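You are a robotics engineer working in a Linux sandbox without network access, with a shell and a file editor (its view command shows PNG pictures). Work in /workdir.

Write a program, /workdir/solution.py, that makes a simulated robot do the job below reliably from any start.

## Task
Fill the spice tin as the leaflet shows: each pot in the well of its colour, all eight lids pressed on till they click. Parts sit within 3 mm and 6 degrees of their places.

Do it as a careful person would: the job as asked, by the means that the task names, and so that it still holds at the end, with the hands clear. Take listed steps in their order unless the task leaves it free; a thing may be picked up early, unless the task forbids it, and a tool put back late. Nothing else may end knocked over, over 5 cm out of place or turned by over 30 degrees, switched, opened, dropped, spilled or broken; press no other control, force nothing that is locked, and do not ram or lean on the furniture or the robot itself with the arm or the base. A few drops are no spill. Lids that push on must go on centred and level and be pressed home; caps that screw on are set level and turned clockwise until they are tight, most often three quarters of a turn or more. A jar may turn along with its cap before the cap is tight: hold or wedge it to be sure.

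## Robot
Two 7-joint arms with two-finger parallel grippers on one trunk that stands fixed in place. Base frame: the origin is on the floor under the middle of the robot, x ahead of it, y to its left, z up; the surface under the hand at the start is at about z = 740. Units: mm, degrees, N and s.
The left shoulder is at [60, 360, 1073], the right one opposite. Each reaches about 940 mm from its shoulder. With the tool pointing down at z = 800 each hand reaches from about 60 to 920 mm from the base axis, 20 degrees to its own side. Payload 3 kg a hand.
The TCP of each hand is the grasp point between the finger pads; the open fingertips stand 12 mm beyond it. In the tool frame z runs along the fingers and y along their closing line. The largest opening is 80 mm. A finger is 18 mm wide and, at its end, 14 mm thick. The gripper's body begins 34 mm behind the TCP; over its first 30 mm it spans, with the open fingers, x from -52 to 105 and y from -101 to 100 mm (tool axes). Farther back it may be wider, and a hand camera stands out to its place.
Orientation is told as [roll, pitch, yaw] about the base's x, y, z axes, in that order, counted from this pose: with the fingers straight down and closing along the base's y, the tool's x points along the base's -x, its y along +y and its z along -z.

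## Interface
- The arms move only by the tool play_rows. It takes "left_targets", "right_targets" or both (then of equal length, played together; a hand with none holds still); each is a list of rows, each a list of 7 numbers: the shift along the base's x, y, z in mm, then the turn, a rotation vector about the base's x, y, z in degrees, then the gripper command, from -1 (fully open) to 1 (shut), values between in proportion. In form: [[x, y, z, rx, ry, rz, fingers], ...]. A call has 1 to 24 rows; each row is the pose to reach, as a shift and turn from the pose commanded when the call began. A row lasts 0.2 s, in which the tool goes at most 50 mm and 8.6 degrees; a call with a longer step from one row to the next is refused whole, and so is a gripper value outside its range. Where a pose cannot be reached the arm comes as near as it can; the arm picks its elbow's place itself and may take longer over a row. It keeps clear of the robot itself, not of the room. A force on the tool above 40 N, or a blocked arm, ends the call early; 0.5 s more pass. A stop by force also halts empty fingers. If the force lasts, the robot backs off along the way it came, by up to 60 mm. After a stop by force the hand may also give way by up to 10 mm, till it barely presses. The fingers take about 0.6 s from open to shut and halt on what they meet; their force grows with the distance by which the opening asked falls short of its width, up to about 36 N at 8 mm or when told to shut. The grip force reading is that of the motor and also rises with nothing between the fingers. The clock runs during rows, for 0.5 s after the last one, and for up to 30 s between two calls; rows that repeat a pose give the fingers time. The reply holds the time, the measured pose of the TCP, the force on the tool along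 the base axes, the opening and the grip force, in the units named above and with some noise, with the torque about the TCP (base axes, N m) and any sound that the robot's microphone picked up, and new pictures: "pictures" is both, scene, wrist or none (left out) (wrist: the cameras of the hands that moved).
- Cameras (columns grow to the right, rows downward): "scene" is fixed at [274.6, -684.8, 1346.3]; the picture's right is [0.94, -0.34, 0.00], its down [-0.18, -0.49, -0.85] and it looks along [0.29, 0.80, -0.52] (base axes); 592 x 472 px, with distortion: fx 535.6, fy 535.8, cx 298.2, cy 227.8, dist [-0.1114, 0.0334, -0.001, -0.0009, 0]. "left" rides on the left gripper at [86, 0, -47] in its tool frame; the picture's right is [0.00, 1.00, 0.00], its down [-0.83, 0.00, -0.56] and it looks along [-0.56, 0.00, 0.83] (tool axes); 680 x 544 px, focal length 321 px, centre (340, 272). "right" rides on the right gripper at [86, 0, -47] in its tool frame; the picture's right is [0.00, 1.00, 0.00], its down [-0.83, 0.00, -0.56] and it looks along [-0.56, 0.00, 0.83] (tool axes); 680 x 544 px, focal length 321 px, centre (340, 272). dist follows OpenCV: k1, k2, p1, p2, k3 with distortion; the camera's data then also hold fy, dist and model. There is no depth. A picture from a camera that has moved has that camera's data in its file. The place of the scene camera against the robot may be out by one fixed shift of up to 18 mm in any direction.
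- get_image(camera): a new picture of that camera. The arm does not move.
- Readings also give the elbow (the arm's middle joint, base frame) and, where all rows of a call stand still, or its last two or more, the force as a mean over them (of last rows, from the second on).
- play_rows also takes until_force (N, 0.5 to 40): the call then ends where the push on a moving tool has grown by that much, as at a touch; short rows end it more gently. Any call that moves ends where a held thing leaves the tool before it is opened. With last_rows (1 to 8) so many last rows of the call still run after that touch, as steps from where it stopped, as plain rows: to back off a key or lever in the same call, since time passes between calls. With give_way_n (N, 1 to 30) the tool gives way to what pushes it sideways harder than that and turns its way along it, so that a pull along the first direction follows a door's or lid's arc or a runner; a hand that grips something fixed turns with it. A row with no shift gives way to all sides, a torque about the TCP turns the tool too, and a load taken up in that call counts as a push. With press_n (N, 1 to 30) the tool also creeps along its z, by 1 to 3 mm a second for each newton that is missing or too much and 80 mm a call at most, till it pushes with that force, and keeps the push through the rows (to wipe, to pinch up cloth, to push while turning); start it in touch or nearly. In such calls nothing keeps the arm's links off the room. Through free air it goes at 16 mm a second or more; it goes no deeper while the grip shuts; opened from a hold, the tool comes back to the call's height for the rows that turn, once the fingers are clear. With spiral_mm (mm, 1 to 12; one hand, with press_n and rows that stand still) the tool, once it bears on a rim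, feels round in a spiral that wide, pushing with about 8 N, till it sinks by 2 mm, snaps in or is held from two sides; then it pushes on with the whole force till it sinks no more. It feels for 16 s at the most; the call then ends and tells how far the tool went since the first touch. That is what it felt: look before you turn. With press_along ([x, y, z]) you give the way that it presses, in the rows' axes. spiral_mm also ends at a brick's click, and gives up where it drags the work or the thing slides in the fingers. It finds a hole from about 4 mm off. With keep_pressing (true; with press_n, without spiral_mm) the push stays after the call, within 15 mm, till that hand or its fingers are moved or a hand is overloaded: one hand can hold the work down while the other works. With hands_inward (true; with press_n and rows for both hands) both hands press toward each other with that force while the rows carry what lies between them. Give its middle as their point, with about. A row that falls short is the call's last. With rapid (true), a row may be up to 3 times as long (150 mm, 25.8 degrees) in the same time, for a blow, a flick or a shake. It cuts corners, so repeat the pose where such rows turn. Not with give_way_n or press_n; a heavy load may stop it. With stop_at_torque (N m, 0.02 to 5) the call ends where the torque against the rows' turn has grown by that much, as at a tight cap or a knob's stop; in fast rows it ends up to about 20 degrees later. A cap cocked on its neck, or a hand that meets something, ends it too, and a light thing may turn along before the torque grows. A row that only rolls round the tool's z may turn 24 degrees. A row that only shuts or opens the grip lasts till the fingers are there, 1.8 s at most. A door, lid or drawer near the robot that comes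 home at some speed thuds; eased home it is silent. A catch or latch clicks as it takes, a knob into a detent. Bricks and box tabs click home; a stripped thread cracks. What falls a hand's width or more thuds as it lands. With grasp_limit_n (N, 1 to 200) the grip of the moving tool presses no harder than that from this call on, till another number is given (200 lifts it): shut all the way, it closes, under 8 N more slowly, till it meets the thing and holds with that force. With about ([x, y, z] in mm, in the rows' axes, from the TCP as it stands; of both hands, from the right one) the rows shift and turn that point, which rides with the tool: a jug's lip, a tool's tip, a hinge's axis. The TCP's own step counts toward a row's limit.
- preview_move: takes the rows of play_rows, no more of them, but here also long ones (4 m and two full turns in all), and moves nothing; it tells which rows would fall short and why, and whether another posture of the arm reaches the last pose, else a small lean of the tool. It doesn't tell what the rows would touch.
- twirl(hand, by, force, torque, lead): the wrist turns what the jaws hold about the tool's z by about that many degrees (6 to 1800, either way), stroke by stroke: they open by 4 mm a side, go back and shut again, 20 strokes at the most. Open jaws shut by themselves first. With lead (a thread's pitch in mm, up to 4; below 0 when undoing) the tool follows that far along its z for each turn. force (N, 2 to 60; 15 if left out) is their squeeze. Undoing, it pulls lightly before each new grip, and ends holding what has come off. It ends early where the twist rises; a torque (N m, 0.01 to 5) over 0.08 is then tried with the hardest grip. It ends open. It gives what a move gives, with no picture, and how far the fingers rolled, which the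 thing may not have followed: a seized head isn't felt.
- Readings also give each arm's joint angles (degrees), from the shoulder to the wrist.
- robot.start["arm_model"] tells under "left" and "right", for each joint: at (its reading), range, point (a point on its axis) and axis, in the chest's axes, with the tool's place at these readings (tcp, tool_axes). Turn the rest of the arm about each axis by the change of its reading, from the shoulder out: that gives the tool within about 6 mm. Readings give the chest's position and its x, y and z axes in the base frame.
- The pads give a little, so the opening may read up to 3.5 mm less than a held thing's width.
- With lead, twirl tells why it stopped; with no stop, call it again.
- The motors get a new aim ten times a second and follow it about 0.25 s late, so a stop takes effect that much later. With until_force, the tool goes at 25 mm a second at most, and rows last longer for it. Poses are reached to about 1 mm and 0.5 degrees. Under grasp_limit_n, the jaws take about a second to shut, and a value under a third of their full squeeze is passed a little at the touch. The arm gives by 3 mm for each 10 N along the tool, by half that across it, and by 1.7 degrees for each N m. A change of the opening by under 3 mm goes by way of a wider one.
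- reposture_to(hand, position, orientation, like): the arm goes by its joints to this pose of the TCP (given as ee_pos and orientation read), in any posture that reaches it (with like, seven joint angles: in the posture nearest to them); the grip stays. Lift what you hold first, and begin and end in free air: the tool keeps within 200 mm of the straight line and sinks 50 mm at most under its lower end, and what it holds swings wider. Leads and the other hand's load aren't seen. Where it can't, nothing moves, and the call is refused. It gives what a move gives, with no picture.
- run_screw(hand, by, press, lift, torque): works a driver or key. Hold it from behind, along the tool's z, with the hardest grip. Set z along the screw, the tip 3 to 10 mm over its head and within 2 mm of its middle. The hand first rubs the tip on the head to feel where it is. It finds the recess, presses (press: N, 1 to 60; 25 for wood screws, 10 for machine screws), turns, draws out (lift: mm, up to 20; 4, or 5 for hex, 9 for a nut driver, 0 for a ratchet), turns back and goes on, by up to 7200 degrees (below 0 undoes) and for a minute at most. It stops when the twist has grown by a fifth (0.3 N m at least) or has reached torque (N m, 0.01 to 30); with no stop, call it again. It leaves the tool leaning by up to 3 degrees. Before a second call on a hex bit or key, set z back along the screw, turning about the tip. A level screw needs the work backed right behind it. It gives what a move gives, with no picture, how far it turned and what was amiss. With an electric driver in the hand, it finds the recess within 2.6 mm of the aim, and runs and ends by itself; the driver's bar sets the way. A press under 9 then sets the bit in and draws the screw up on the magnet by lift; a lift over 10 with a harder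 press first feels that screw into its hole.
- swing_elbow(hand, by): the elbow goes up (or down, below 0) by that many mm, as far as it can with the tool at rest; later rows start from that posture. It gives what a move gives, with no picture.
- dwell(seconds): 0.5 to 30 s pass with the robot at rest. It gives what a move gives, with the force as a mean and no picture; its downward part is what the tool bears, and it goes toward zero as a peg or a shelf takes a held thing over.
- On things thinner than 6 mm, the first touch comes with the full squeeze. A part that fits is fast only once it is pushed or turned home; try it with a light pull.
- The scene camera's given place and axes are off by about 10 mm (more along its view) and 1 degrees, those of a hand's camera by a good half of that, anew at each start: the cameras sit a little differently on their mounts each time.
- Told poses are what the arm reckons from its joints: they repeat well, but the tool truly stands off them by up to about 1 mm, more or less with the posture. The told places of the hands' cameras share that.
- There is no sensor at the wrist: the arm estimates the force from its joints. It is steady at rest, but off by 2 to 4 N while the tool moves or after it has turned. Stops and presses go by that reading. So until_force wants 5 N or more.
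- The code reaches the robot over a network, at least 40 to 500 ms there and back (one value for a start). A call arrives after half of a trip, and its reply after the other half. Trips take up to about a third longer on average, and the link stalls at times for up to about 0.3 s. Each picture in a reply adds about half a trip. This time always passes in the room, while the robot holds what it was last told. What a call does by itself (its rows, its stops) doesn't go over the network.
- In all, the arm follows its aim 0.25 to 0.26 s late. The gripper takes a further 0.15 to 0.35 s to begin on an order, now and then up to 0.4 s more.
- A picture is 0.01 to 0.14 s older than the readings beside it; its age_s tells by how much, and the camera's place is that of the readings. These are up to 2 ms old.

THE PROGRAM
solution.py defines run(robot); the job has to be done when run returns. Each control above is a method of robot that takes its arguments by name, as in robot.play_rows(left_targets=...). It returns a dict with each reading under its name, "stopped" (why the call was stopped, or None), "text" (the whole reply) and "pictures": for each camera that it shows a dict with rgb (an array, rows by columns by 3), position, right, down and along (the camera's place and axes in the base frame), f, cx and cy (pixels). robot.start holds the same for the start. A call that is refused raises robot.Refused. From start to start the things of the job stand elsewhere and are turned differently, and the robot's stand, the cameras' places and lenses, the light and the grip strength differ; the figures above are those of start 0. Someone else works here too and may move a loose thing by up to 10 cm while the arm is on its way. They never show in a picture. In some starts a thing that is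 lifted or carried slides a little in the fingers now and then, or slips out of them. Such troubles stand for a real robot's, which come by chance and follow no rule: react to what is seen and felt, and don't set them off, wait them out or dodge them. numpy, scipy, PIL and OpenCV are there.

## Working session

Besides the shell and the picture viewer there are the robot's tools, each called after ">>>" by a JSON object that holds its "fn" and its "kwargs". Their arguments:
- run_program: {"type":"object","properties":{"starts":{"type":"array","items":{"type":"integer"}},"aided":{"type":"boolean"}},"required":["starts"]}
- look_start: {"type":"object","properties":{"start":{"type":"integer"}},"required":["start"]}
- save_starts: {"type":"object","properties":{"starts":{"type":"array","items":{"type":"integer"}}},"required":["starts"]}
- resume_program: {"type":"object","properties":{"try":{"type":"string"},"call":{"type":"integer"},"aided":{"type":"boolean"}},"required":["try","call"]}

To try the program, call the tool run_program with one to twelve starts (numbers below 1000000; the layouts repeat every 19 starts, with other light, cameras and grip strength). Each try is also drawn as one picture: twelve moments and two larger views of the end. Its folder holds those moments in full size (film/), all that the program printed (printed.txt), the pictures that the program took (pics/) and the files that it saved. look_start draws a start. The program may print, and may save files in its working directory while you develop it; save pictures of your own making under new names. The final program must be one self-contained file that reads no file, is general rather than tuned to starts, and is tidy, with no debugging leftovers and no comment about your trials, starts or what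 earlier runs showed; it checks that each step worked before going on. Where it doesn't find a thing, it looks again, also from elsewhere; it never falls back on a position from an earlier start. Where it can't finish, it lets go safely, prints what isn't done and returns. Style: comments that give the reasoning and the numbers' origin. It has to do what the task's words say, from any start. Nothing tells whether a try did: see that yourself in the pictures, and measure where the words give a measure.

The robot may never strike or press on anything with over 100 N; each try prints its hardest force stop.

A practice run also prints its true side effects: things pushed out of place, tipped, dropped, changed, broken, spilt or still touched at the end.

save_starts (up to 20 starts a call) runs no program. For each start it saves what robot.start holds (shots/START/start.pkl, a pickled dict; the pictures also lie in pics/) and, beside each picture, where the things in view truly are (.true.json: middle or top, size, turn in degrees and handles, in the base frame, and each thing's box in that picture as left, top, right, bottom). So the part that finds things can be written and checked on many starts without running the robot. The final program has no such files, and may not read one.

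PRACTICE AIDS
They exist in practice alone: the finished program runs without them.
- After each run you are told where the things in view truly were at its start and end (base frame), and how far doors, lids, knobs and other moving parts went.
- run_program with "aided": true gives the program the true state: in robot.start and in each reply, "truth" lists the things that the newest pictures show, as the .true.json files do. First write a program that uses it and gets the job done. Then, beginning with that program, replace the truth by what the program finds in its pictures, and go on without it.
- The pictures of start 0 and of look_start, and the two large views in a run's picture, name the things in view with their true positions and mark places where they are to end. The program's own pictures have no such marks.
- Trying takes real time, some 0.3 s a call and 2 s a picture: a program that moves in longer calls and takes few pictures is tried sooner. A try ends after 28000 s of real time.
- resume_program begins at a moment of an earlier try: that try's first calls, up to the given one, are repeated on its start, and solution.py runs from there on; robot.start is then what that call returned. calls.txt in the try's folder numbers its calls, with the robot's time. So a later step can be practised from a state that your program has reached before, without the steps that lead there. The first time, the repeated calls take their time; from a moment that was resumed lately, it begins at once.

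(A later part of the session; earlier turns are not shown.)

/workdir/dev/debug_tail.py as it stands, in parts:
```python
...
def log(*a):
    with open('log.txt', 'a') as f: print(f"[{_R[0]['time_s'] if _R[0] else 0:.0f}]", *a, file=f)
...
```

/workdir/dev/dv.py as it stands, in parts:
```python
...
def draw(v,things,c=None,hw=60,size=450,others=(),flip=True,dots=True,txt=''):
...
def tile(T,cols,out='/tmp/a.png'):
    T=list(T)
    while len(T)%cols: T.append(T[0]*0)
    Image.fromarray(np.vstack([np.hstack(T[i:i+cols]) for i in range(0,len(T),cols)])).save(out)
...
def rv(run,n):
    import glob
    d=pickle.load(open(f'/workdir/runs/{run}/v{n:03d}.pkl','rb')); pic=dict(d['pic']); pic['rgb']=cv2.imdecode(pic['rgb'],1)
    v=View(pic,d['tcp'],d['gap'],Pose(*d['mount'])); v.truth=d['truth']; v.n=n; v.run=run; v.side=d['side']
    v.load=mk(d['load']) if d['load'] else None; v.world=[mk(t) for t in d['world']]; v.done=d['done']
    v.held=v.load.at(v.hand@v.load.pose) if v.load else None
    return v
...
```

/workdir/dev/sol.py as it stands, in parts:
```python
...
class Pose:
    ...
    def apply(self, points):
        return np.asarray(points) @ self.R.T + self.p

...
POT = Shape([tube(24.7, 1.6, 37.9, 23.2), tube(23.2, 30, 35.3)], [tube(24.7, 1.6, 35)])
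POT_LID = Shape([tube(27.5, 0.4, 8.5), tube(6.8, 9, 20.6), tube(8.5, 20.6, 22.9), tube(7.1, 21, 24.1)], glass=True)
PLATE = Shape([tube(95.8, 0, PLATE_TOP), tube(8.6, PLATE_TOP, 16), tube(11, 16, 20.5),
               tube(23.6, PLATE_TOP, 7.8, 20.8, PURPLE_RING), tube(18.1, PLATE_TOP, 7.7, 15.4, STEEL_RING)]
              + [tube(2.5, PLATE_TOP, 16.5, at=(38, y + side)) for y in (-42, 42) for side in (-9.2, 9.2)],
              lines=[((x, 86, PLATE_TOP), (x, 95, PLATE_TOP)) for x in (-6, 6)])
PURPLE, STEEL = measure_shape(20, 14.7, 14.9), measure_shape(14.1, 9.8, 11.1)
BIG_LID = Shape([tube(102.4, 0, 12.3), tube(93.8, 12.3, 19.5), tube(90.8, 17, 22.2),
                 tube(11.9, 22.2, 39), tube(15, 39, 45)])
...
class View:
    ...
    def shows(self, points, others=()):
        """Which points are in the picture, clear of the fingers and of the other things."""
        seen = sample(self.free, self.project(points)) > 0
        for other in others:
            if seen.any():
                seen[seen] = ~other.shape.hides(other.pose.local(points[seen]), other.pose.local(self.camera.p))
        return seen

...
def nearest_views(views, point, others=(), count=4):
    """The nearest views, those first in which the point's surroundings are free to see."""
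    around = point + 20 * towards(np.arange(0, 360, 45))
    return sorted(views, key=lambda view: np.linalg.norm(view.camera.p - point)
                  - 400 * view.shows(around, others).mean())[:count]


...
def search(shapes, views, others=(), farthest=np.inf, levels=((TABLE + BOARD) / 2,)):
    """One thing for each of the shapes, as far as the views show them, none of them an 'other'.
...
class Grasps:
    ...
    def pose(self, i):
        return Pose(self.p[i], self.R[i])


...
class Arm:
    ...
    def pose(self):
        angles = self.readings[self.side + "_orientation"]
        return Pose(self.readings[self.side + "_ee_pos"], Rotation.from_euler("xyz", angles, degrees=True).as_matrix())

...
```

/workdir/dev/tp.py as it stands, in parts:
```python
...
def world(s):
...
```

>>> {"fn": "run_program", "kwargs": {"starts": [95,96,98,100,104,106,108,113], "aided": true}}

```text
start 95: the program ran to its end; ended at 740 s after 361 calls; force stops 0; side effects: none; picture: runs/021_start95/film.png
truly, at the start (base frame, mm): round spice tin middle [735.0, 180.0, 790.0], turned -90.0 degrees; salt pot middle [591.0, 503.0, 771.0], turned 25.0 degrees; chilli pot middle [477.0, 57.0, 759.0], turned 161.0 degrees; turmeric pot middle [585.0, 259.0, 771.0], turned 87.0 degrees; mustard pot middle [661.0, 331.0, 771.0], turned 130.0 degrees; curry leaf pot middle [559.0, -243.0, 771.0], turned -158.0 degrees; dal pot middle [556.0, 601.0, 771.0], turned -78.0 degrees; cumin pot middle [643.0, 15.0, 771.0], turned -90.0 degrees; small steel measure middle [782.0, 332.0, 757.0], turned 0.0 degrees; purple measure middle [779.0, 28.0, 759.0], turned 0.0 degrees; notched inner plate middle [793.0, 586.0, 762.0], turned 37.0 degrees; pot lid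 middle [474.0, 356.0, 752.0], turned 172.0 degrees; pot lid middle [494.0, 269.0, 752.0], turned 3.0 degrees; pot lid middle [578.0, 373.0, 764.0], turned 99.0 degrees; pot lid middle [479.0, -34.0, 752.0], turned -112.0 degrees; pot lid middle [588.0, -154.0, 764.0], turned 3.0 degrees
truly, at the end (base frame, mm): round spice tin middle [735.0, 180.0, 790.0], turned -90.0 degrees; salt pot middle [735.0, 180.0, 775.0], turned -6.0 degrees; chilli pot middle [477.0, 57.0, 759.0], turned 161.0 degrees; turmeric pot middle [790.0, 147.0, 775.0], turned 72.0 degrees; mustard pot middle [791.0, 212.0, 775.0], turned -174.0 degrees; curry leaf pot middle [676.0, 60.0, 777.0], turned 161.0 degrees; dal pot middle [556.0, 601.0, 771.0], turned -78.0 degrees; cumin pot middle [643.0, 15.0, 771.0], turned -90.0 degrees; small steel measure middle [782.0, 332.0, 757.0], turned 0.0 degrees; purple measure middle [779.0, 28.0, 759.0], turned 0.0 degrees; notched inner plate middle [793.0, 586.0, 762.0], turned 37.0 degrees; pot lid middle [474.0, 356.0, 752.0], turned 172.0 degrees; pot lid middle [494.0, 269.0, 752.0], turned 3.0 degrees; pot lid middle [578.0, 373.0, 764.0], turned 99.0 degrees; pot lid middle [479.0, -34.0, 752.0], turned -112.0 degrees; pot lid middle [588.0, -154.0, 764.0], turned 3.0 degrees
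turmeric pot: it slipped out of the fingers
curry leaf pot: it slipped out of the fingers
curry leaf pot: it is not to be seen
curry leaf pot: it is not to be seen
curry leaf pot: it is not to be seen
curry leaf pot: it is not to be seen
Stopped: the curry leaf pot could not be put in.
Not done: chilli pot, curry leaf pot, dal pot, cumin pot, salt pot's lid, chilli pot's lid, turmeric pot's lid, mustard pot's lid, curry leaf pot's lid, dal pot's lid, cumin pot's lid, inner plate, purple measure, steel measure, big lid

start 96: the program ran to its end; ended at 303 s after 153 calls; force stops 0; side effects: none; picture: runs/021_start96/film.png
truly, at the start (base frame, mm): round spice tin middle [685.0, 130.0, 790.0], turned -90.0 degrees; salt pot middle [484.0, 597.0, 759.0], turned -44.0 degrees; chilli pot middle [517.0, -104.0, 771.0], turned -90.0 degrees; turmeric pot middle [537.0, 265.0, 771.0], turned 21.0 degrees; mustard pot middle [431.0, 259.0, 759.0], turned 90.0 degrees; curry leaf pot middle [435.0, -107.0, 759.0], turned -73.0 degrees; dal pot middle [470.0, 461.0, 767.0], turned -147.0 degrees; cumin pot middle [593.0, -35.0, 771.0], turned -90.0 degrees; small steel measure middle [638.0, 300.0, 757.0], turned 179.0 degrees; purple measure middle [729.0, -22.0, 759.0], turned 0.0 degrees; notched inner plate middle [666.0, 437.0, 762.0], turned 95.0 degrees; pot lid middle [460.0, 350.0, 758.0], turned -172.0 degrees; pot lid middle [418.0, 87.0, 752.0], turned -33.0 degrees; pot lid middle [517.0, 130.0, 764.0], turned -90.0 degrees; pot lid middle [508.0, 0.0, 764.0], turned 99.0 degrees; pot lid middle [418.0, -20.0, 752.0], turned 15.0 degrees
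truly, at the end (base frame, mm): round spice tin middle [685.0, 130.0, 790.0], turned -90.0 degrees; salt pot middle [518.0, 375.0, 777.0], turned -67.0 degrees; chilli pot middle [517.0, -104.0, 771.0], turned -90.0 degrees; turmeric pot middle [537.0, 265.0, 771.0], turned 21.0 degrees; mustard pot middle [431.0, 259.0, 759.0], turned 90.0 degrees; curry leaf pot middle [435.0, -107.0, 759.0], turned -73.0 degrees; dal pot middle [470.0, 461.0, 767.0], turned -147.0 degrees; cumin pot middle [593.0, -35.0, 771.0], turned -90.0 degrees; small steel measure middle [638.0, 300.0, 757.0], turned 179.0 degrees; purple measure middle [729.0, -22.0, 759.0], turned 0.0 degrees; notched inner plate middle [666.0, 437.0, 762.0], turned 95.0 degrees; pot lid middle [460.0, 350.0, 758.0], turned -172.0 degrees; pot lid middle [418.0, 87.0, 752.0], turned -33.0 degrees; pot lid middle [517.0, 130.0, 764.0], turned -90.0 degrees; pot lid middle [508.0, 0.0, 764.0], turned 99.0 degrees; pot lid middle [418.0, -20.0, 752.0], turned 15.0 degrees
salt pot: it slipped out of the fingers
salt pot: it is not where it was
salt pot: it is not where it was
salt pot: it is not where it was
salt pot: it is not where it was
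Stopped: the salt pot could not be put in.
Not done: salt pot, chilli pot, turmeric pot, mustard pot, curry leaf pot, dal pot, cumin pot, salt pot's lid, chilli pot's lid, turmeric pot's lid, mustard pot's lid, curry leaf pot's lid, dal pot's lid, cumin pot's lid, inner plate, purple measure, steel measure, big lid

start 98: the program ran to its end; ended at 559 s after 296 calls; force stops 0; side effects: none; picture: runs/021_start98/film.png
truly, at the start (base frame, mm): round spice tin middle [685.0, 80.0, 790.0], turned -90.0 degrees; salt pot middle [589.0, 427.0, 771.0], turned 51.0 degrees; chilli pot middle [453.0, -156.0, 759.0], turned -26.0 degrees; turmeric pot middle [512.0, 173.0, 771.0], turned 68.0 degrees; mustard pot middle [435.0, 171.0, 759.0], turned 70.0 degrees; curry leaf pot middle [543.0, -120.0, 771.0], turned 37.0 degrees; dal pot middle [595.0, 324.0, 771.0], turned -33.0 degrees; cumin pot middle [505.0, -44.0, 771.0], turned -3.0 degrees; small steel measure middle [782.0, 285.0, 757.0], turned -60.0 degrees; purple measure middle [729.0, -72.0, 759.0], turned 0.0 degrees; notched inner plate middle [765.0, 469.0, 762.0], turned 76.0 degrees; pot lid middle [517.0, 314.0, 764.0], turned -90.0 degrees; pot lid middle [505.0, 72.0, 764.0], turned 36.0 degrees; pot lid middle [431.0, 385.0, 752.0], turned 14.0 degrees; pot lid middle [430.0, 251.0, 752.0], turned -69.0 degrees; pot lid middle [423.0, -241.0, 752.0], turned -114.0 degrees
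truly, at the end (base frame, mm): round spice tin middle [685.0, 79.0, 790.0], turned -90.0 degrees; salt pot middle [643.0, 227.0, 777.0], turned 19.0 degrees; chilli pot middle [453.0, -156.0, 759.0], turned -26.0 degrees; turmeric pot middle [512.0, 173.0, 771.0], turned 68.0 degrees; mustard pot middle [435.0, 171.0, 759.0], turned 70.0 degrees; curry leaf pot middle [543.0, -120.0, 771.0], turned 37.0 degrees; dal pot middle [595.0, 324.0, 771.0], turned -33.0 degrees; cumin pot middle [505.0, -44.0, 771.0], turned -3.0 degrees; small steel measure middle [782.0, 285.0, 757.0], turned -60.0 degrees; purple measure middle [729.0, -72.0, 759.0], turned 0.0 degrees; notched inner plate middle [765.0, 469.0, 762.0], turned 76.0 degrees; pot lid middle [517.0, 314.0, 764.0], turned -90.0 degrees; pot lid middle [505.0, 72.0, 764.0], turned 36.0 degrees; pot lid middle [431.0, 385.0, 752.0], turned 14.0 degrees; pot lid middle [430.0, 251.0, 752.0], turned -69.0 degrees; pot lid middle [423.0, -241.0, 752.0], turned -114.0 degrees
salt pot: it slipped out of the fingers
salt pot: it is not to be seen
salt pot: it is not where it was
salt pot: it is not where it was
salt pot: it is not to be seen
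Stopped: the salt pot could not be put in.
Not done: salt pot, chilli pot, turmeric pot, mustard pot, curry leaf pot, dal pot, cumin pot, salt pot's lid, chilli pot's lid, turmeric pot's lid, mustard pot's lid, curry leaf pot's lid, dal pot's lid, cumin pot's lid, inner plate, purple measure, steel measure, big lid

start 100: the program ran to its end; ended at 623 s after 313 calls; force stops 0; side effects: none; picture: runs/021_start100/film.png
truly, at the start (base frame, mm): round spice tin middle [685.0, 80.0, 790.0], turned -90.0 degrees; salt pot middle [506.0, 548.0, 759.0], turned 23.0 degrees; chilli pot middle [611.0, -65.0, 771.0], turned 5.0 degrees; turmeric pot middle [437.0, 170.0, 759.0], turned 179.0 degrees; mustard pot middle [445.0, 97.0, 759.0], turned -89.0 degrees; curry leaf pot middle [435.0, -316.0, 759.0], turned 83.0 degrees; dal pot middle [470.0, 452.0, 767.0], turned -134.0 degrees; cumin pot middle [433.0, -219.0, 759.0], turned -124.0 degrees; small steel measure middle [581.0, 342.0, 757.0], turned -173.0 degrees; purple measure middle [729.0, -72.0, 759.0], turned 0.0 degrees; notched inner plate middle [787.0, 461.0, 762.0], turned 133.0 degrees; pot lid middle [595.0, 247.0, 764.0], turned -90.0 degrees; pot lid middle [517.0, 158.0, 764.0], turned -90.0 degrees; pot lid middle [517.0, 80.0, 764.0], turned -90.0 degrees; pot lid middle [438.0, 282.0, 752.0], turned 83.0 degrees; pot lid middle [465.0, -15.0, 759.0], turned -51.0 degrees
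truly, at the end (base frame, mm): round spice tin middle [685.0, 80.0, 790.0], turned -90.0 degrees; salt pot middle [684.0, 80.0, 775.0], turned -46.0 degrees; chilli pot middle [611.0, -65.0, 771.0], turned 5.0 degrees; turmeric pot middle [437.0, 170.0, 759.0], turned 179.0 degrees; mustard pot middle [649.0, 143.0, 790.0], turned 46.0 degrees; curry leaf pot middle [435.0, -316.0, 759.0], turned 83.0 degrees; dal pot middle [470.0, 452.0, 767.0], turned -134.0 degrees; cumin pot middle [433.0, -219.0, 759.0], turned -124.0 degrees; small steel measure middle [581.0, 342.0, 757.0], turned -173.0 degrees; purple measure middle [729.0, -72.0, 759.0], turned 0.0 degrees; notched inner plate middle [787.0, 461.0, 762.0], turned 133.0 degrees; pot lid middle [595.0, 247.0, 764.0], turned -90.0 degrees; pot lid middle [517.0, 158.0, 764.0], turned -90.0 degrees; pot lid middle [517.0, 80.0, 764.0], turned -90.0 degrees; pot lid middle [438.0, 282.0, 752.0], turned 83.0 degrees; pot lid middle [465.0, -15.0, 759.0], turned -51.0 degrees
mustard pot: it slipped out of the fingers
mustard pot: it is not to be seen
mustard pot: it is not to be seen
mustard pot: the hand cannot get at it
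mustard pot: it is not to be seen
Stopped: the mustard pot could not be put in.
Not done: chilli pot, turmeric pot, mustard pot, curry leaf pot, dal pot, cumin pot, salt pot's lid, chilli pot's lid, turmeric pot's lid, mustard pot's lid, curry leaf pot's lid, dal pot's lid, cumin pot's lid, inner plate, purple measure, steel measure, big lid

start 104: the program ran to its end; ended at 1448 s after 817 calls; force stops 0; side effects: none; picture: runs/021_start104/film.png
truly, at the start (base frame, mm): round spice tin middle [735.0, 130.0, 790.0], turned -90.0 degrees; salt pot middle [643.0, 599.0, 759.0], turned -45.0 degrees; chilli pot middle [489.0, -149.0, 759.0], turned 110.0 degrees; turmeric pot middle [677.0, 414.0, 771.0], turned -117.0 degrees; mustard pot middle [490.0, 218.0, 759.0], turned 166.0 degrees; curry leaf pot middle [608.0, -127.0, 771.0], turned 134.0 degrees; dal pot middle [546.0, 536.0, 771.0], turned 83.0 degrees; cumin pot middle [483.0, -19.0, 759.0], turned -4.0 degrees; small steel measure middle [782.0, 282.0, 757.0], turned 0.0 degrees; purple measure middle [779.0, -22.0, 759.0], turned 0.0 degrees; notched inner plate middle [848.0, 478.0, 762.0], turned 74.0 degrees; pot lid middle [674.0, 296.0, 764.0], turned -26.0 degrees; pot lid middle [659.0, 494.0, 764.0], turned -164.0 degrees; pot lid middle [569.0, 215.0, 764.0], turned -20.0 degrees; pot lid middle [472.0, 357.0, 752.0], turned 136.0 degrees; pot lid middle [523.0, 68.0, 761.0], turned -126.0 degrees
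truly, at the end (base frame, mm): round spice tin middle [735.0, 130.0, 790.0], turned -90.0 degrees; salt pot middle [735.0, 129.0, 775.0], turned -107.0 degrees; turmeric pot middle [792.0, 97.0, 775.0], turned -151.0 degrees; mustard pot middle [790.0, 162.0, 775.0], turned -148.0 degrees; curry leaf pot middle [735.0, 194.0, 775.0], turned 88.0 degrees; dal pot middle [680.0, 162.0, 775.0], turned 37.0 degrees; purple measure middle [779.0, -22.0, 759.0], turned 0.0 degrees; notched inner plate middle [848.0, 478.0, 762.0], turned 74.0 degrees; pot lid middle [735.0, 129.0, 800.0], turned -9.0 degrees; pot lid middle [735.0, 194.0, 800.0], turned -78.0 degrees; pot lid middle [790.0, 162.0, 800.0], turned 152.0 degrees; pot lid middle [792.0, 97.0, 800.0], turned -54.0 degrees; pot lid middle [736.0, 65.0, 800.0], turned -117.0 degrees; pot lid middle [680.0, 162.0, 800.0], turned 14.0 degrees; big round lid middle [769.0, -182.0, 775.0], turned -90.0 degrees
salt pot: it slipped out of the fingers
chilli pot: it slipped out of the fingers
dal pot: it slipped out of the fingers
cumin pot: it slipped out of the fingers
mustard pot's lid: it slipped out of the fingers
salt pot's lid: it slipped out of the fingers
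cumin pot's lid: it is not to be seen
cumin pot's lid: it is not to be seen
cumin pot's lid: it is not to be seen
cumin pot's lid: it is not to be seen
cumin pot's lid: it is not to be seen
Stopped: the cumin pot's lid could not be put in.
Not done: cumin pot's lid, inner plate, purple measure, steel measure, big lid

start 106: the program ran to its end; ended at 792 s after 428 calls; force stops 0; side effects: none; picture: runs/021_start106/film.png
truly, at the start (base frame, mm): round spice tin middle [785.0, 130.0, 790.0], turned -90.0 degrees; salt pot middle [564.0, 595.0, 759.0], turned -15.0 degrees; chilli pot middle [621.0, -55.0, 771.0], turned 166.0 degrees; turmeric pot middle [656.0, 316.0, 771.0], turned 84.0 degrees; mustard pot middle [736.0, 305.0, 771.0], turned 96.0 degrees; curry leaf pot middle [662.0, -244.0, 771.0], turned -12.0 degrees; dal pot middle [540.0, 251.0, 759.0], turned -112.0 degrees; cumin pot middle [542.0, -159.0, 759.0], turned -169.0 degrees; small steel measure middle [541.0, 466.0, 752.0], turned 161.0 degrees; purple measure middle [829.0, -22.0, 759.0], turned 0.0 degrees; notched inner plate middle [747.0, 475.0, 762.0], turned -164.0 degrees; pot lid middle [556.0, 373.0, 758.0], turned 34.0 degrees; pot lid middle [538.0, -2.0, 752.0], turned 22.0 degrees; pot lid middle [605.0, 99.0, 764.0], turned 1.0 degrees; pot lid middle [643.0, -139.0, 764.0], turned -78.0 degrees; pot lid middle [523.0, 86.0, 752.0], turned 143.0 degrees
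truly, at the end (base frame, mm): round spice tin middle [806.0, 191.0, 790.0], turned -94.0 degrees; salt pot middle [806.0, 191.0, 775.0], turned -61.0 degrees; chilli pot middle [621.0, -55.0, 771.0], turned 166.0 degrees; turmeric pot middle [859.0, 156.0, 775.0], turned 54.0 degrees; mustard pot middle [863.0, 219.0, 775.0], turned 158.0 degrees; curry leaf pot middle [686.0, -209.0, 777.0], turned 40.0 degrees; dal pot middle [540.0, 251.0, 759.0], turned -112.0 degrees; cumin pot middle [542.0, -159.0, 759.0], turned -169.0 degrees; small steel measure middle [541.0, 466.0, 752.0], turned 161.0 degrees; purple measure middle [829.0, -22.0, 759.0], turned 0.0 degrees; notched inner plate middle [747.0, 475.0, 762.0], turned -164.0 degrees; pot lid middle [556.0, 373.0, 758.0], turned 34.0 degrees; pot lid middle [538.0, -2.0, 752.0], turned 22.0 degrees; pot lid middle [605.0, 99.0, 764.0], turned 1.0 degrees; pot lid middle [643.0, -139.0, 764.0], turned -78.0 degrees; pot lid middle [523.0, 86.0, 752.0], turned 143.0 degrees
salt pot: it slipped out of the fingers
curry leaf pot: it slipped out of the fingers
curry leaf pot: it is not to be seen
curry leaf pot: it is not to be seen
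curry leaf pot: it is not to be seen
curry leaf pot: it is not to be seen
Stopped: the curry leaf pot could not be put in.
Not done: chilli pot, curry leaf pot, dal pot, cumin pot, salt pot's lid, chilli pot's lid, turmeric pot's lid, mustard pot's lid, curry leaf pot's lid, dal pot's lid, cumin pot's lid, inner plate, purple measure, steel measure, big lid

start 108: the program ran to its end; ended at 1081 s after 549 calls; force stops 0; side effects: none; picture: runs/021_start108/film.png
truly, at the start (base frame, mm): round spice tin middle [785.0, 80.0, 790.0], turned -90.0 degrees; salt pot middle [530.0, 406.0, 759.0], turned -5.0 degrees; chilli pot middle [658.0, -231.0, 771.0], turned -154.0 degrees; turmeric pot middle [617.0, 236.0, 771.0], turned -90.0 degrees; mustard pot middle [889.0, 306.0, 771.0], turned 103.0 degrees; curry leaf pot middle [532.0, -132.0, 759.0], turned 26.0 degrees; dal pot middle [522.0, 268.0, 759.0], turned 134.0 degrees; cumin pot middle [731.0, -79.0, 771.0], turned 60.0 degrees; small steel measure middle [784.0, 275.0, 757.0], turned 25.0 degrees; purple measure middle [834.0, -79.0, 759.0], turned 170.0 degrees; notched inner plate middle [706.0, 487.0, 762.0], turned 31.0 degrees; pot lid middle [527.0, 476.0, 752.0], turned -180.0 degrees; pot lid middle [530.0, 112.0, 752.0], turned -104.0 degrees; pot lid middle [633.0, 143.0, 764.0], turned -48.0 degrees; pot lid middle [594.0, -51.0, 764.0], turned 169.0 degrees; pot lid middle [535.0, -365.0, 752.0], turned -46.0 degrees
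truly, at the end (base frame, mm): round spice tin middle [785.0, 80.0, 790.0], turned -90.0 degrees; salt pot middle [785.0, 81.0, 775.0], turned -16.0 degrees; chilli pot middle [785.0, 15.0, 775.0], turned 156.0 degrees; turmeric pot middle [841.0, 47.0, 775.0], turned -103.0 degrees; mustard pot middle [841.0, 111.0, 775.0], turned 138.0 degrees; curry leaf pot middle [785.0, 144.0, 775.0], turned -20.0 degrees; dal pot middle [731.0, 237.0, 776.0], turned 55.0 degrees; cumin pot middle [730.0, 48.0, 775.0], turned -147.0 degrees; small steel measure middle [788.0, 280.0, 757.0], turned 22.0 degrees; purple measure middle [834.0, -79.0, 759.0], turned 170.0 degrees; notched inner plate middle [706.0, 487.0, 762.0], turned 31.0 degrees; pot lid middle [527.0, 476.0, 752.0], turned -180.0 degrees; pot lid middle [530.0, 112.0, 752.0], turned -104.0 degrees; pot lid middle [632.0, 143.0, 764.0], turned -49.0 degrees; pot lid middle [594.0, -51.0, 764.0], turned 169.0 degrees; pot lid middle [535.0, -365.0, 752.0], turned -46.0 degrees
salt pot: it slipped out of the fingers
turmeric pot: it slipped out of the fingers
mustard pot: it slipped out of the fingers
curry leaf pot: it slipped out of the fingers
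cumin pot: it slipped out of the fingers
dal pot: it slipped out of the fingers
dal pot: the hand cannot get at it
dal pot: the hand cannot get at it
dal pot: it is not to be seen
dal pot: the hand cannot get at it
Stopped: the dal pot could not be put in.
Not done: dal pot, salt pot's lid, chilli pot's lid, turmeric pot's lid, mustard pot's lid, curry leaf pot's lid, dal pot's lid, cumin pot's lid, inner plate, purple measure, steel measure, big lid

start 113: the program ran to its end; ended at 877 s after 474 calls; force stops 0; side effects: none; picture: runs/021_start113/film.png
truly, at the start (base frame, mm): round spice tin middle [790.0, 78.0, 790.0], turned -90.0 degrees; salt pot middle [643.0, 467.0, 771.0], turned -126.0 degrees; chilli pot middle [590.0, -133.0, 771.0], turned -4.0 degrees; turmeric pot middle [543.0, 331.0, 759.0], turned 103.0 degrees; mustard pot middle [618.0, 216.0, 771.0], turned -174.0 degrees; curry leaf pot middle [527.0, -341.0, 759.0], turned -34.0 degrees; dal pot middle [524.0, 446.0, 759.0], turned 137.0 degrees; cumin pot middle [525.0, -232.0, 759.0], turned 167.0 degrees; small steel measure middle [838.0, 229.0, 757.0], turned 0.0 degrees; purple measure middle [823.0, -82.0, 759.0], turned -166.0 degrees; notched inner plate middle [858.0, 447.0, 762.0], turned 14.0 degrees; pot lid middle [630.0, 138.0, 764.0], turned 74.0 degrees; pot lid middle [552.0, -20.0, 752.0], turned -75.0 degrees; pot lid middle [665.0, -72.0, 764.0], turned 99.0 degrees; pot lid middle [634.0, 43.0, 764.0], turned 163.0 degrees; pot lid middle [530.0, 121.0, 752.0], turned 95.0 degrees
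truly, at the end (base frame, mm): round spice tin middle [790.0, 78.0, 790.0], turned -90.0 degrees; salt pot middle [791.0, 77.0, 775.0], turned -148.0 degrees; turmeric pot middle [846.0, 45.0, 775.0], turned 73.0 degrees; mustard pot middle [846.0, 109.0, 775.0], turned -107.0 degrees; curry leaf pot middle [790.0, 142.0, 775.0], turned -118.0 degrees; dal pot middle [736.0, 109.0, 775.0], turned 116.0 degrees; cumin pot middle [511.0, -206.0, 765.0], turned 74.0 degrees; small steel measure middle [838.0, 229.0, 757.0], turned 0.0 degrees; purple measure middle [823.0, -82.0, 759.0], turned -166.0 degrees; notched inner plate middle [858.0, 447.0, 762.0], turned 14.0 degrees; pot lid middle [630.0, 138.0, 764.0], turned 74.0 degrees; pot lid middle [552.0, -20.0, 752.0], turned -75.0 degrees; pot lid middle [665.0, -72.0, 764.0], turned 99.0 degrees; pot lid middle [634.0, 43.0, 764.0], turned 163.0 degrees; pot lid middle [530.0, 121.0, 752.0], turned 95.0 degrees; pot lid middle [664.0, -172.0, 764.0], turned -18.0 degrees
salt pot: it slipped out of the fingers
mustard pot: it slipped out of the fingers
curry leaf pot: it slipped out of the fingers
chilli pot: it slipped out of the fingers
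dal pot: it slipped out of the fingers
cumin pot: it slipped out of the fingers
cumin pot: it slipped out of the fingers
cumin pot: it is not where it was
cumin pot: it is not where it was
cumin pot: it is not where it was
Stopped: the cumin pot could not be put in.
Not done: cumin pot, salt pot's lid, chilli pot's lid, turmeric pot's lid, mustard pot's lid, curry leaf pot's lid, dal pot's lid, cumin pot's lid, inner plate, purple measure, steel measure, big lid
```

```bash
cd /workdir && for r in runs/021*; do echo "== $(basename $r) drops $(grep -c DROP $r/log.txt)"; grep -E "TILTED" $r/log.txt | sed 's/^\[[0-9]*\] !! TILTED//' | awk '$NF>24' | sort | uniq -c | head -5; done; grep -nE "RECOVER|tin \[|DROP" runs/021_start106/log.txt | cut -c1-150 | head -12;  grep -E "DROP|STOCK" runs/021_start104/log.txt | cut -c1-170 | sed -n 14,30p
```

```text
== 021_start100 drops 1
      8  dal pot [470.0, 452.0, 767.0] 26
      7  mustard pot [649.0, 143.0, 790.0] 95
== 021_start104 drops 6
     10  pot lid [782.0, 314.0, 766.0] 143
== 021_start106 drops 2
      8  curry leaf pot [686.0, -209.0, 777.0] 90
== 021_start108 drops 6
      6  dal pot [731.0, 237.0, 776.0] 90
== 021_start113 drops 6
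      4  cumin pot [511.0, -206.0, 765.0] 90
== 021_start95 drops 2
      8  curry leaf pot [676.0, 60.0, 777.0] 90
== 021_start96 drops 1
      5  dal pot [470.0, 461.0, 767.0] 25
      4  salt pot [518.0, 375.0, 777.0] 90
== 021_start98 drops 1
      7  salt pot [643.0, 227.0, 777.0] 90
3:[68]   tin [19, 20, 21] True 0.81 [784.1 128.7 751.3] y-90.3 t0.0 err [-0.9 -1.3 -0.7] tilt 0.0/0 dyaw -0.3
11:[120] !! DROP salt [732.1 241.9 884.4]
13:[122] !! RECOVER salt pot [731.9 240.2 884.9] y-3.8 t0.4 0.0 []
14:[132]   tin [24, 25] False 0.11 [784.1 128.7 751.3] y-90.3 t0.0 err -
17:[156]   tin [25, 29, 30] True 0.86 [805.  189.6 751. ] y-94.2 t0.0 err [-1.  -1.4 -1. ] tilt 0.0/0 dyaw -0.2
18:[156]   tin [24, 25] True 0.85 [805.1 189.6 750.9] y-94.2 t0.0 err [-0.9 -1.4 -1.1] tilt 0.0/0 dyaw -0.2
31:[211]   tin [43] True 0.82 [805.1 189.8 751.1] y-94.2 t0.0 err [-0.9 -1.2 -0.9] tilt 0.0/0 dyaw -0.2
33:[215]   tin [44] True 0.80 [805.2 190.2 751.2] y-94.1 t0.0 err [-0.8 -0.8 -0.8] tilt 0.0/0 dyaw -0.1
34:[224]   tin [45] True 0.82 [804.9 190.  751.1] y-94.2 t0.0 err [-1.1 -1.  -0.9] tilt 0.0/0 dyaw -0.2
42:[243]   tin [48] True 0.80 [804.9 190.3 750.9] y-94.2 t0.0 err [-1.1 -0.7 -1.1] tilt 0.0/0 dyaw -0.2
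44:[247]   tin [49] True 0.71 [805.  190.3 750.9] y-94.1 t0.0 err [-1.  -0.7 -1.1] tilt 0.0/0 dyaw -0.1
45:[256]   tin [50] True 0.80 [805.  190.2 750.9] y-94.2 t0.0 err [-1.  -0.8 -1.1] tilt 0.0/0 dyaw -0.2
[526] !! DROP pot lid [578.2 291.8 873.8]
[547] STOCK 101 104 {} missing [] [('pot lid', '[527.9  68.5 749.8] y-1.6 t21.0'), ('pot lid', '[511.3 332.1 745.5] y-1.1 t13.5')]
[547] STOCK 101 104 {'levels': array([770., 794., 818., 842.])} missing [] [('pot lid', '[527.9  68.5 749.8] y-1.6 t21.0'), ('pot lid', '[511.3 332.1 745.5] y-1.1 t13.5')
[674] !! DROP pot lid [729.2 153.1 874. ]
[722] STOCK 126 134 {} missing ["cumin pot's lid"] []
[722] STOCK 126 134 {'levels': array([770., 794., 818., 842.])} missing ["cumin pot's lid"] []
[795] STOCK 137 151 {} missing ["cumin pot's lid"] []
[795] STOCK 137 151 {'levels': array([770., 794., 818., 842.])} missing ["cumin pot's lid"] []
[974] STOCK 171 177 {} missing ["cumin pot's lid"] []
[974] STOCK 171 177 {'levels': array([770., 794., 818., 842.])} missing ["cumin pot's lid"] []
[1041] STOCK 180 193 {} missing ["cumin pot's lid"] []
[1041] STOCK 180 193 {'levels': array([770., 794., 818., 842.])} missing ["cumin pot's lid"] []
[1097] STOCK 198 202 {} missing ["cumin pot's lid"] []
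[1097] STOCK 198 202 {'levels': array([770., 794., 818., 842.])} missing ["cumin pot's lid"] []
[1162] STOCK 205 220 {} missing ["cumin pot's lid"] []
[1162] STOCK 205 220 {'levels': array([770., 794., 818., 842.])} missing ["cumin pot's lid"] []
[1215] STOCK 225 229 {} missing ["cumin pot's lid"] []
```

```bash
cd /workdir && cat > dev/fallen.py <<'E'
import re,glob
from dv import *
MID={POT:(0,0,19),POT_LID:(0,0,12),PURPLE:(34,0,7.4),STEEL:(37,0,5.4),PLATE:(0,0,10.3),BIG_LID:(0,0,23.5)}
def shape_of(n): return POT_LID if n=='pot lid' else PURPLE if 'purple' in n else STEEL if 'steel' in n else POT if n.endswith(' pot') else PLATE if 'plate' in n else BIG_LID if 'big round' in n else None
def truth_of(vs):
    T={(t['name'],round(t['centre'][0]/8),round(t['centre'][1]/8)):t for v in vs for t in v.truth or []}
    return list(T.values())
def scans():
    for f in sorted(glob.glob('/workdir/runs/019*/log.txt')):
        for l in open(f):
            if 'DATA' in l:
                name,ns,p=eval(l.split('DATA ')[1]); yield f.split('/')[-2],ns,p
    for f in sorted(glob.glob('/workdir/runs/018*/log.txt')+glob.glob('/workdir/runs/02*/log.txt')):
        p=None
        for l in open(f):
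            m=re.search(r'FIND \[.+\] \(array\(\[(.*)\]\)',l)
            if m: p=eval(m.group(1))
            m=re.search(r'STOCK (\d+) (\d+) \{\}',l)
            if m and p: yield f.split('/')[-2],list(range(int(m.group(1)),int(m.group(2))+1)),p
def cases():
    C=[]; seen=[]
    for run,ns,p in scans():
        vs=[rv(run,n) for n in ns]
        for t in truth_of(vs):
            sh=shape_of(t['name']); c=np.array(t['centre'])
            if not sh or any(r==run and np.linalg.norm(c-q)<15 for r,q in seen): continue
            if any(np.linalg.norm(o.pose.apply(MID.get(o.shape,0*Z))-c)<12 for o in vs[0].world if o.name!='ghost'): continue
            if sum(v.shows(c[None],[vs[0].world[0]])[0] and np.linalg.norm(v.camera.p-c)<430 for v in vs)>2:
                seen.append((run,c)); C.append((run,ns,p,t))
    return C
if __name__=='__main__':
    C=cases(); pickle.dump(C,open('/workdir/dev/cases.pkl','wb')); T=[]
    for i,(run,ns,p,t) in enumerate(C):
        if t['tilt']>5: print(i,run,ns[0],len(ns),t['name'],t['centre'],t['tilt'])
        if t['tilt']>50 and run>'020':
            vs=[rv(run,n) for n in ns]
            for v in nearest_views(vs,np.array(t['centre']),[vs[0].world[0]])[:3]: T.append(draw(v,[],t['centre'],55,220,txt=f"{i} {t['tilt']}"))
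    print(len(C)); tile(T,6)
E
cd dev && python3 fallen.py
```

```text
1 019_start57 27 6 purple measure [551.0, 84.0, 756.0] 9
2 019_start57 37 3 pot lid [595.0, 423.0, 766.0] 143
3 019_start57 44 3 pot lid [454.0, -69.0, 754.0] 143
6 019_start58 45 3 pot lid [319.0, -31.0, 754.0] 143
7 019_start58 52 5 pot lid [620.0, 324.0, 766.0] 143
13 019_start63 43 3 pot lid [447.0, -132.0, 754.0] 143
14 019_start63 52 7 cumin pot [766.0, 200.0, 786.0] 111
15 019_start65 32 3 purple measure [519.0, 98.0, 754.0] 84
16 019_start65 32 3 pot lid [426.0, 98.0, 754.0] 143
17 019_start65 32 3 pot lid [470.0, 38.0, 752.0] 180
18 019_start65 48 3 turmeric pot [439.0, 1.0, 769.0] 42
22 018_start48 13 6 small steel measure [536.0, -37.0, 750.0] 84
24 020_start76 124 6 small steel measure [604.0, 114.0, 757.0] 180
25 020_start76 167 3 small steel measure [495.0, 136.0, 745.0] 180
26 020_start76 179 3 small steel measure [478.0, 39.0, 745.0] 180
33 020_start85 124 6 small steel measure [600.0, 97.0, 757.0] 180
37 021_start100 34 7 mustard pot [649.0, 143.0, 790.0] 95
42 021_start104 101 4 pot lid [508.0, 332.0, 758.0] 14
43 021_start104 126 9 pot lid [782.0, 314.0, 766.0] 143
45 021_start106 62 3 curry leaf pot [686.0, -209.0, 777.0] 90
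51 021_start108 115 8 dal pot [731.0, 237.0, 776.0] 90
57 021_start113 114 3 cumin pot [511.0, -206.0, 765.0] 90
58 021_start95 41 8 curry leaf pot [676.0, 60.0, 777.0] 90
59 021_start96 28 3 salt pot [518.0, 375.0, 777.0] 90
60 021_start98 30 7 salt pot [643.0, 227.0, 777.0] 90
61
```

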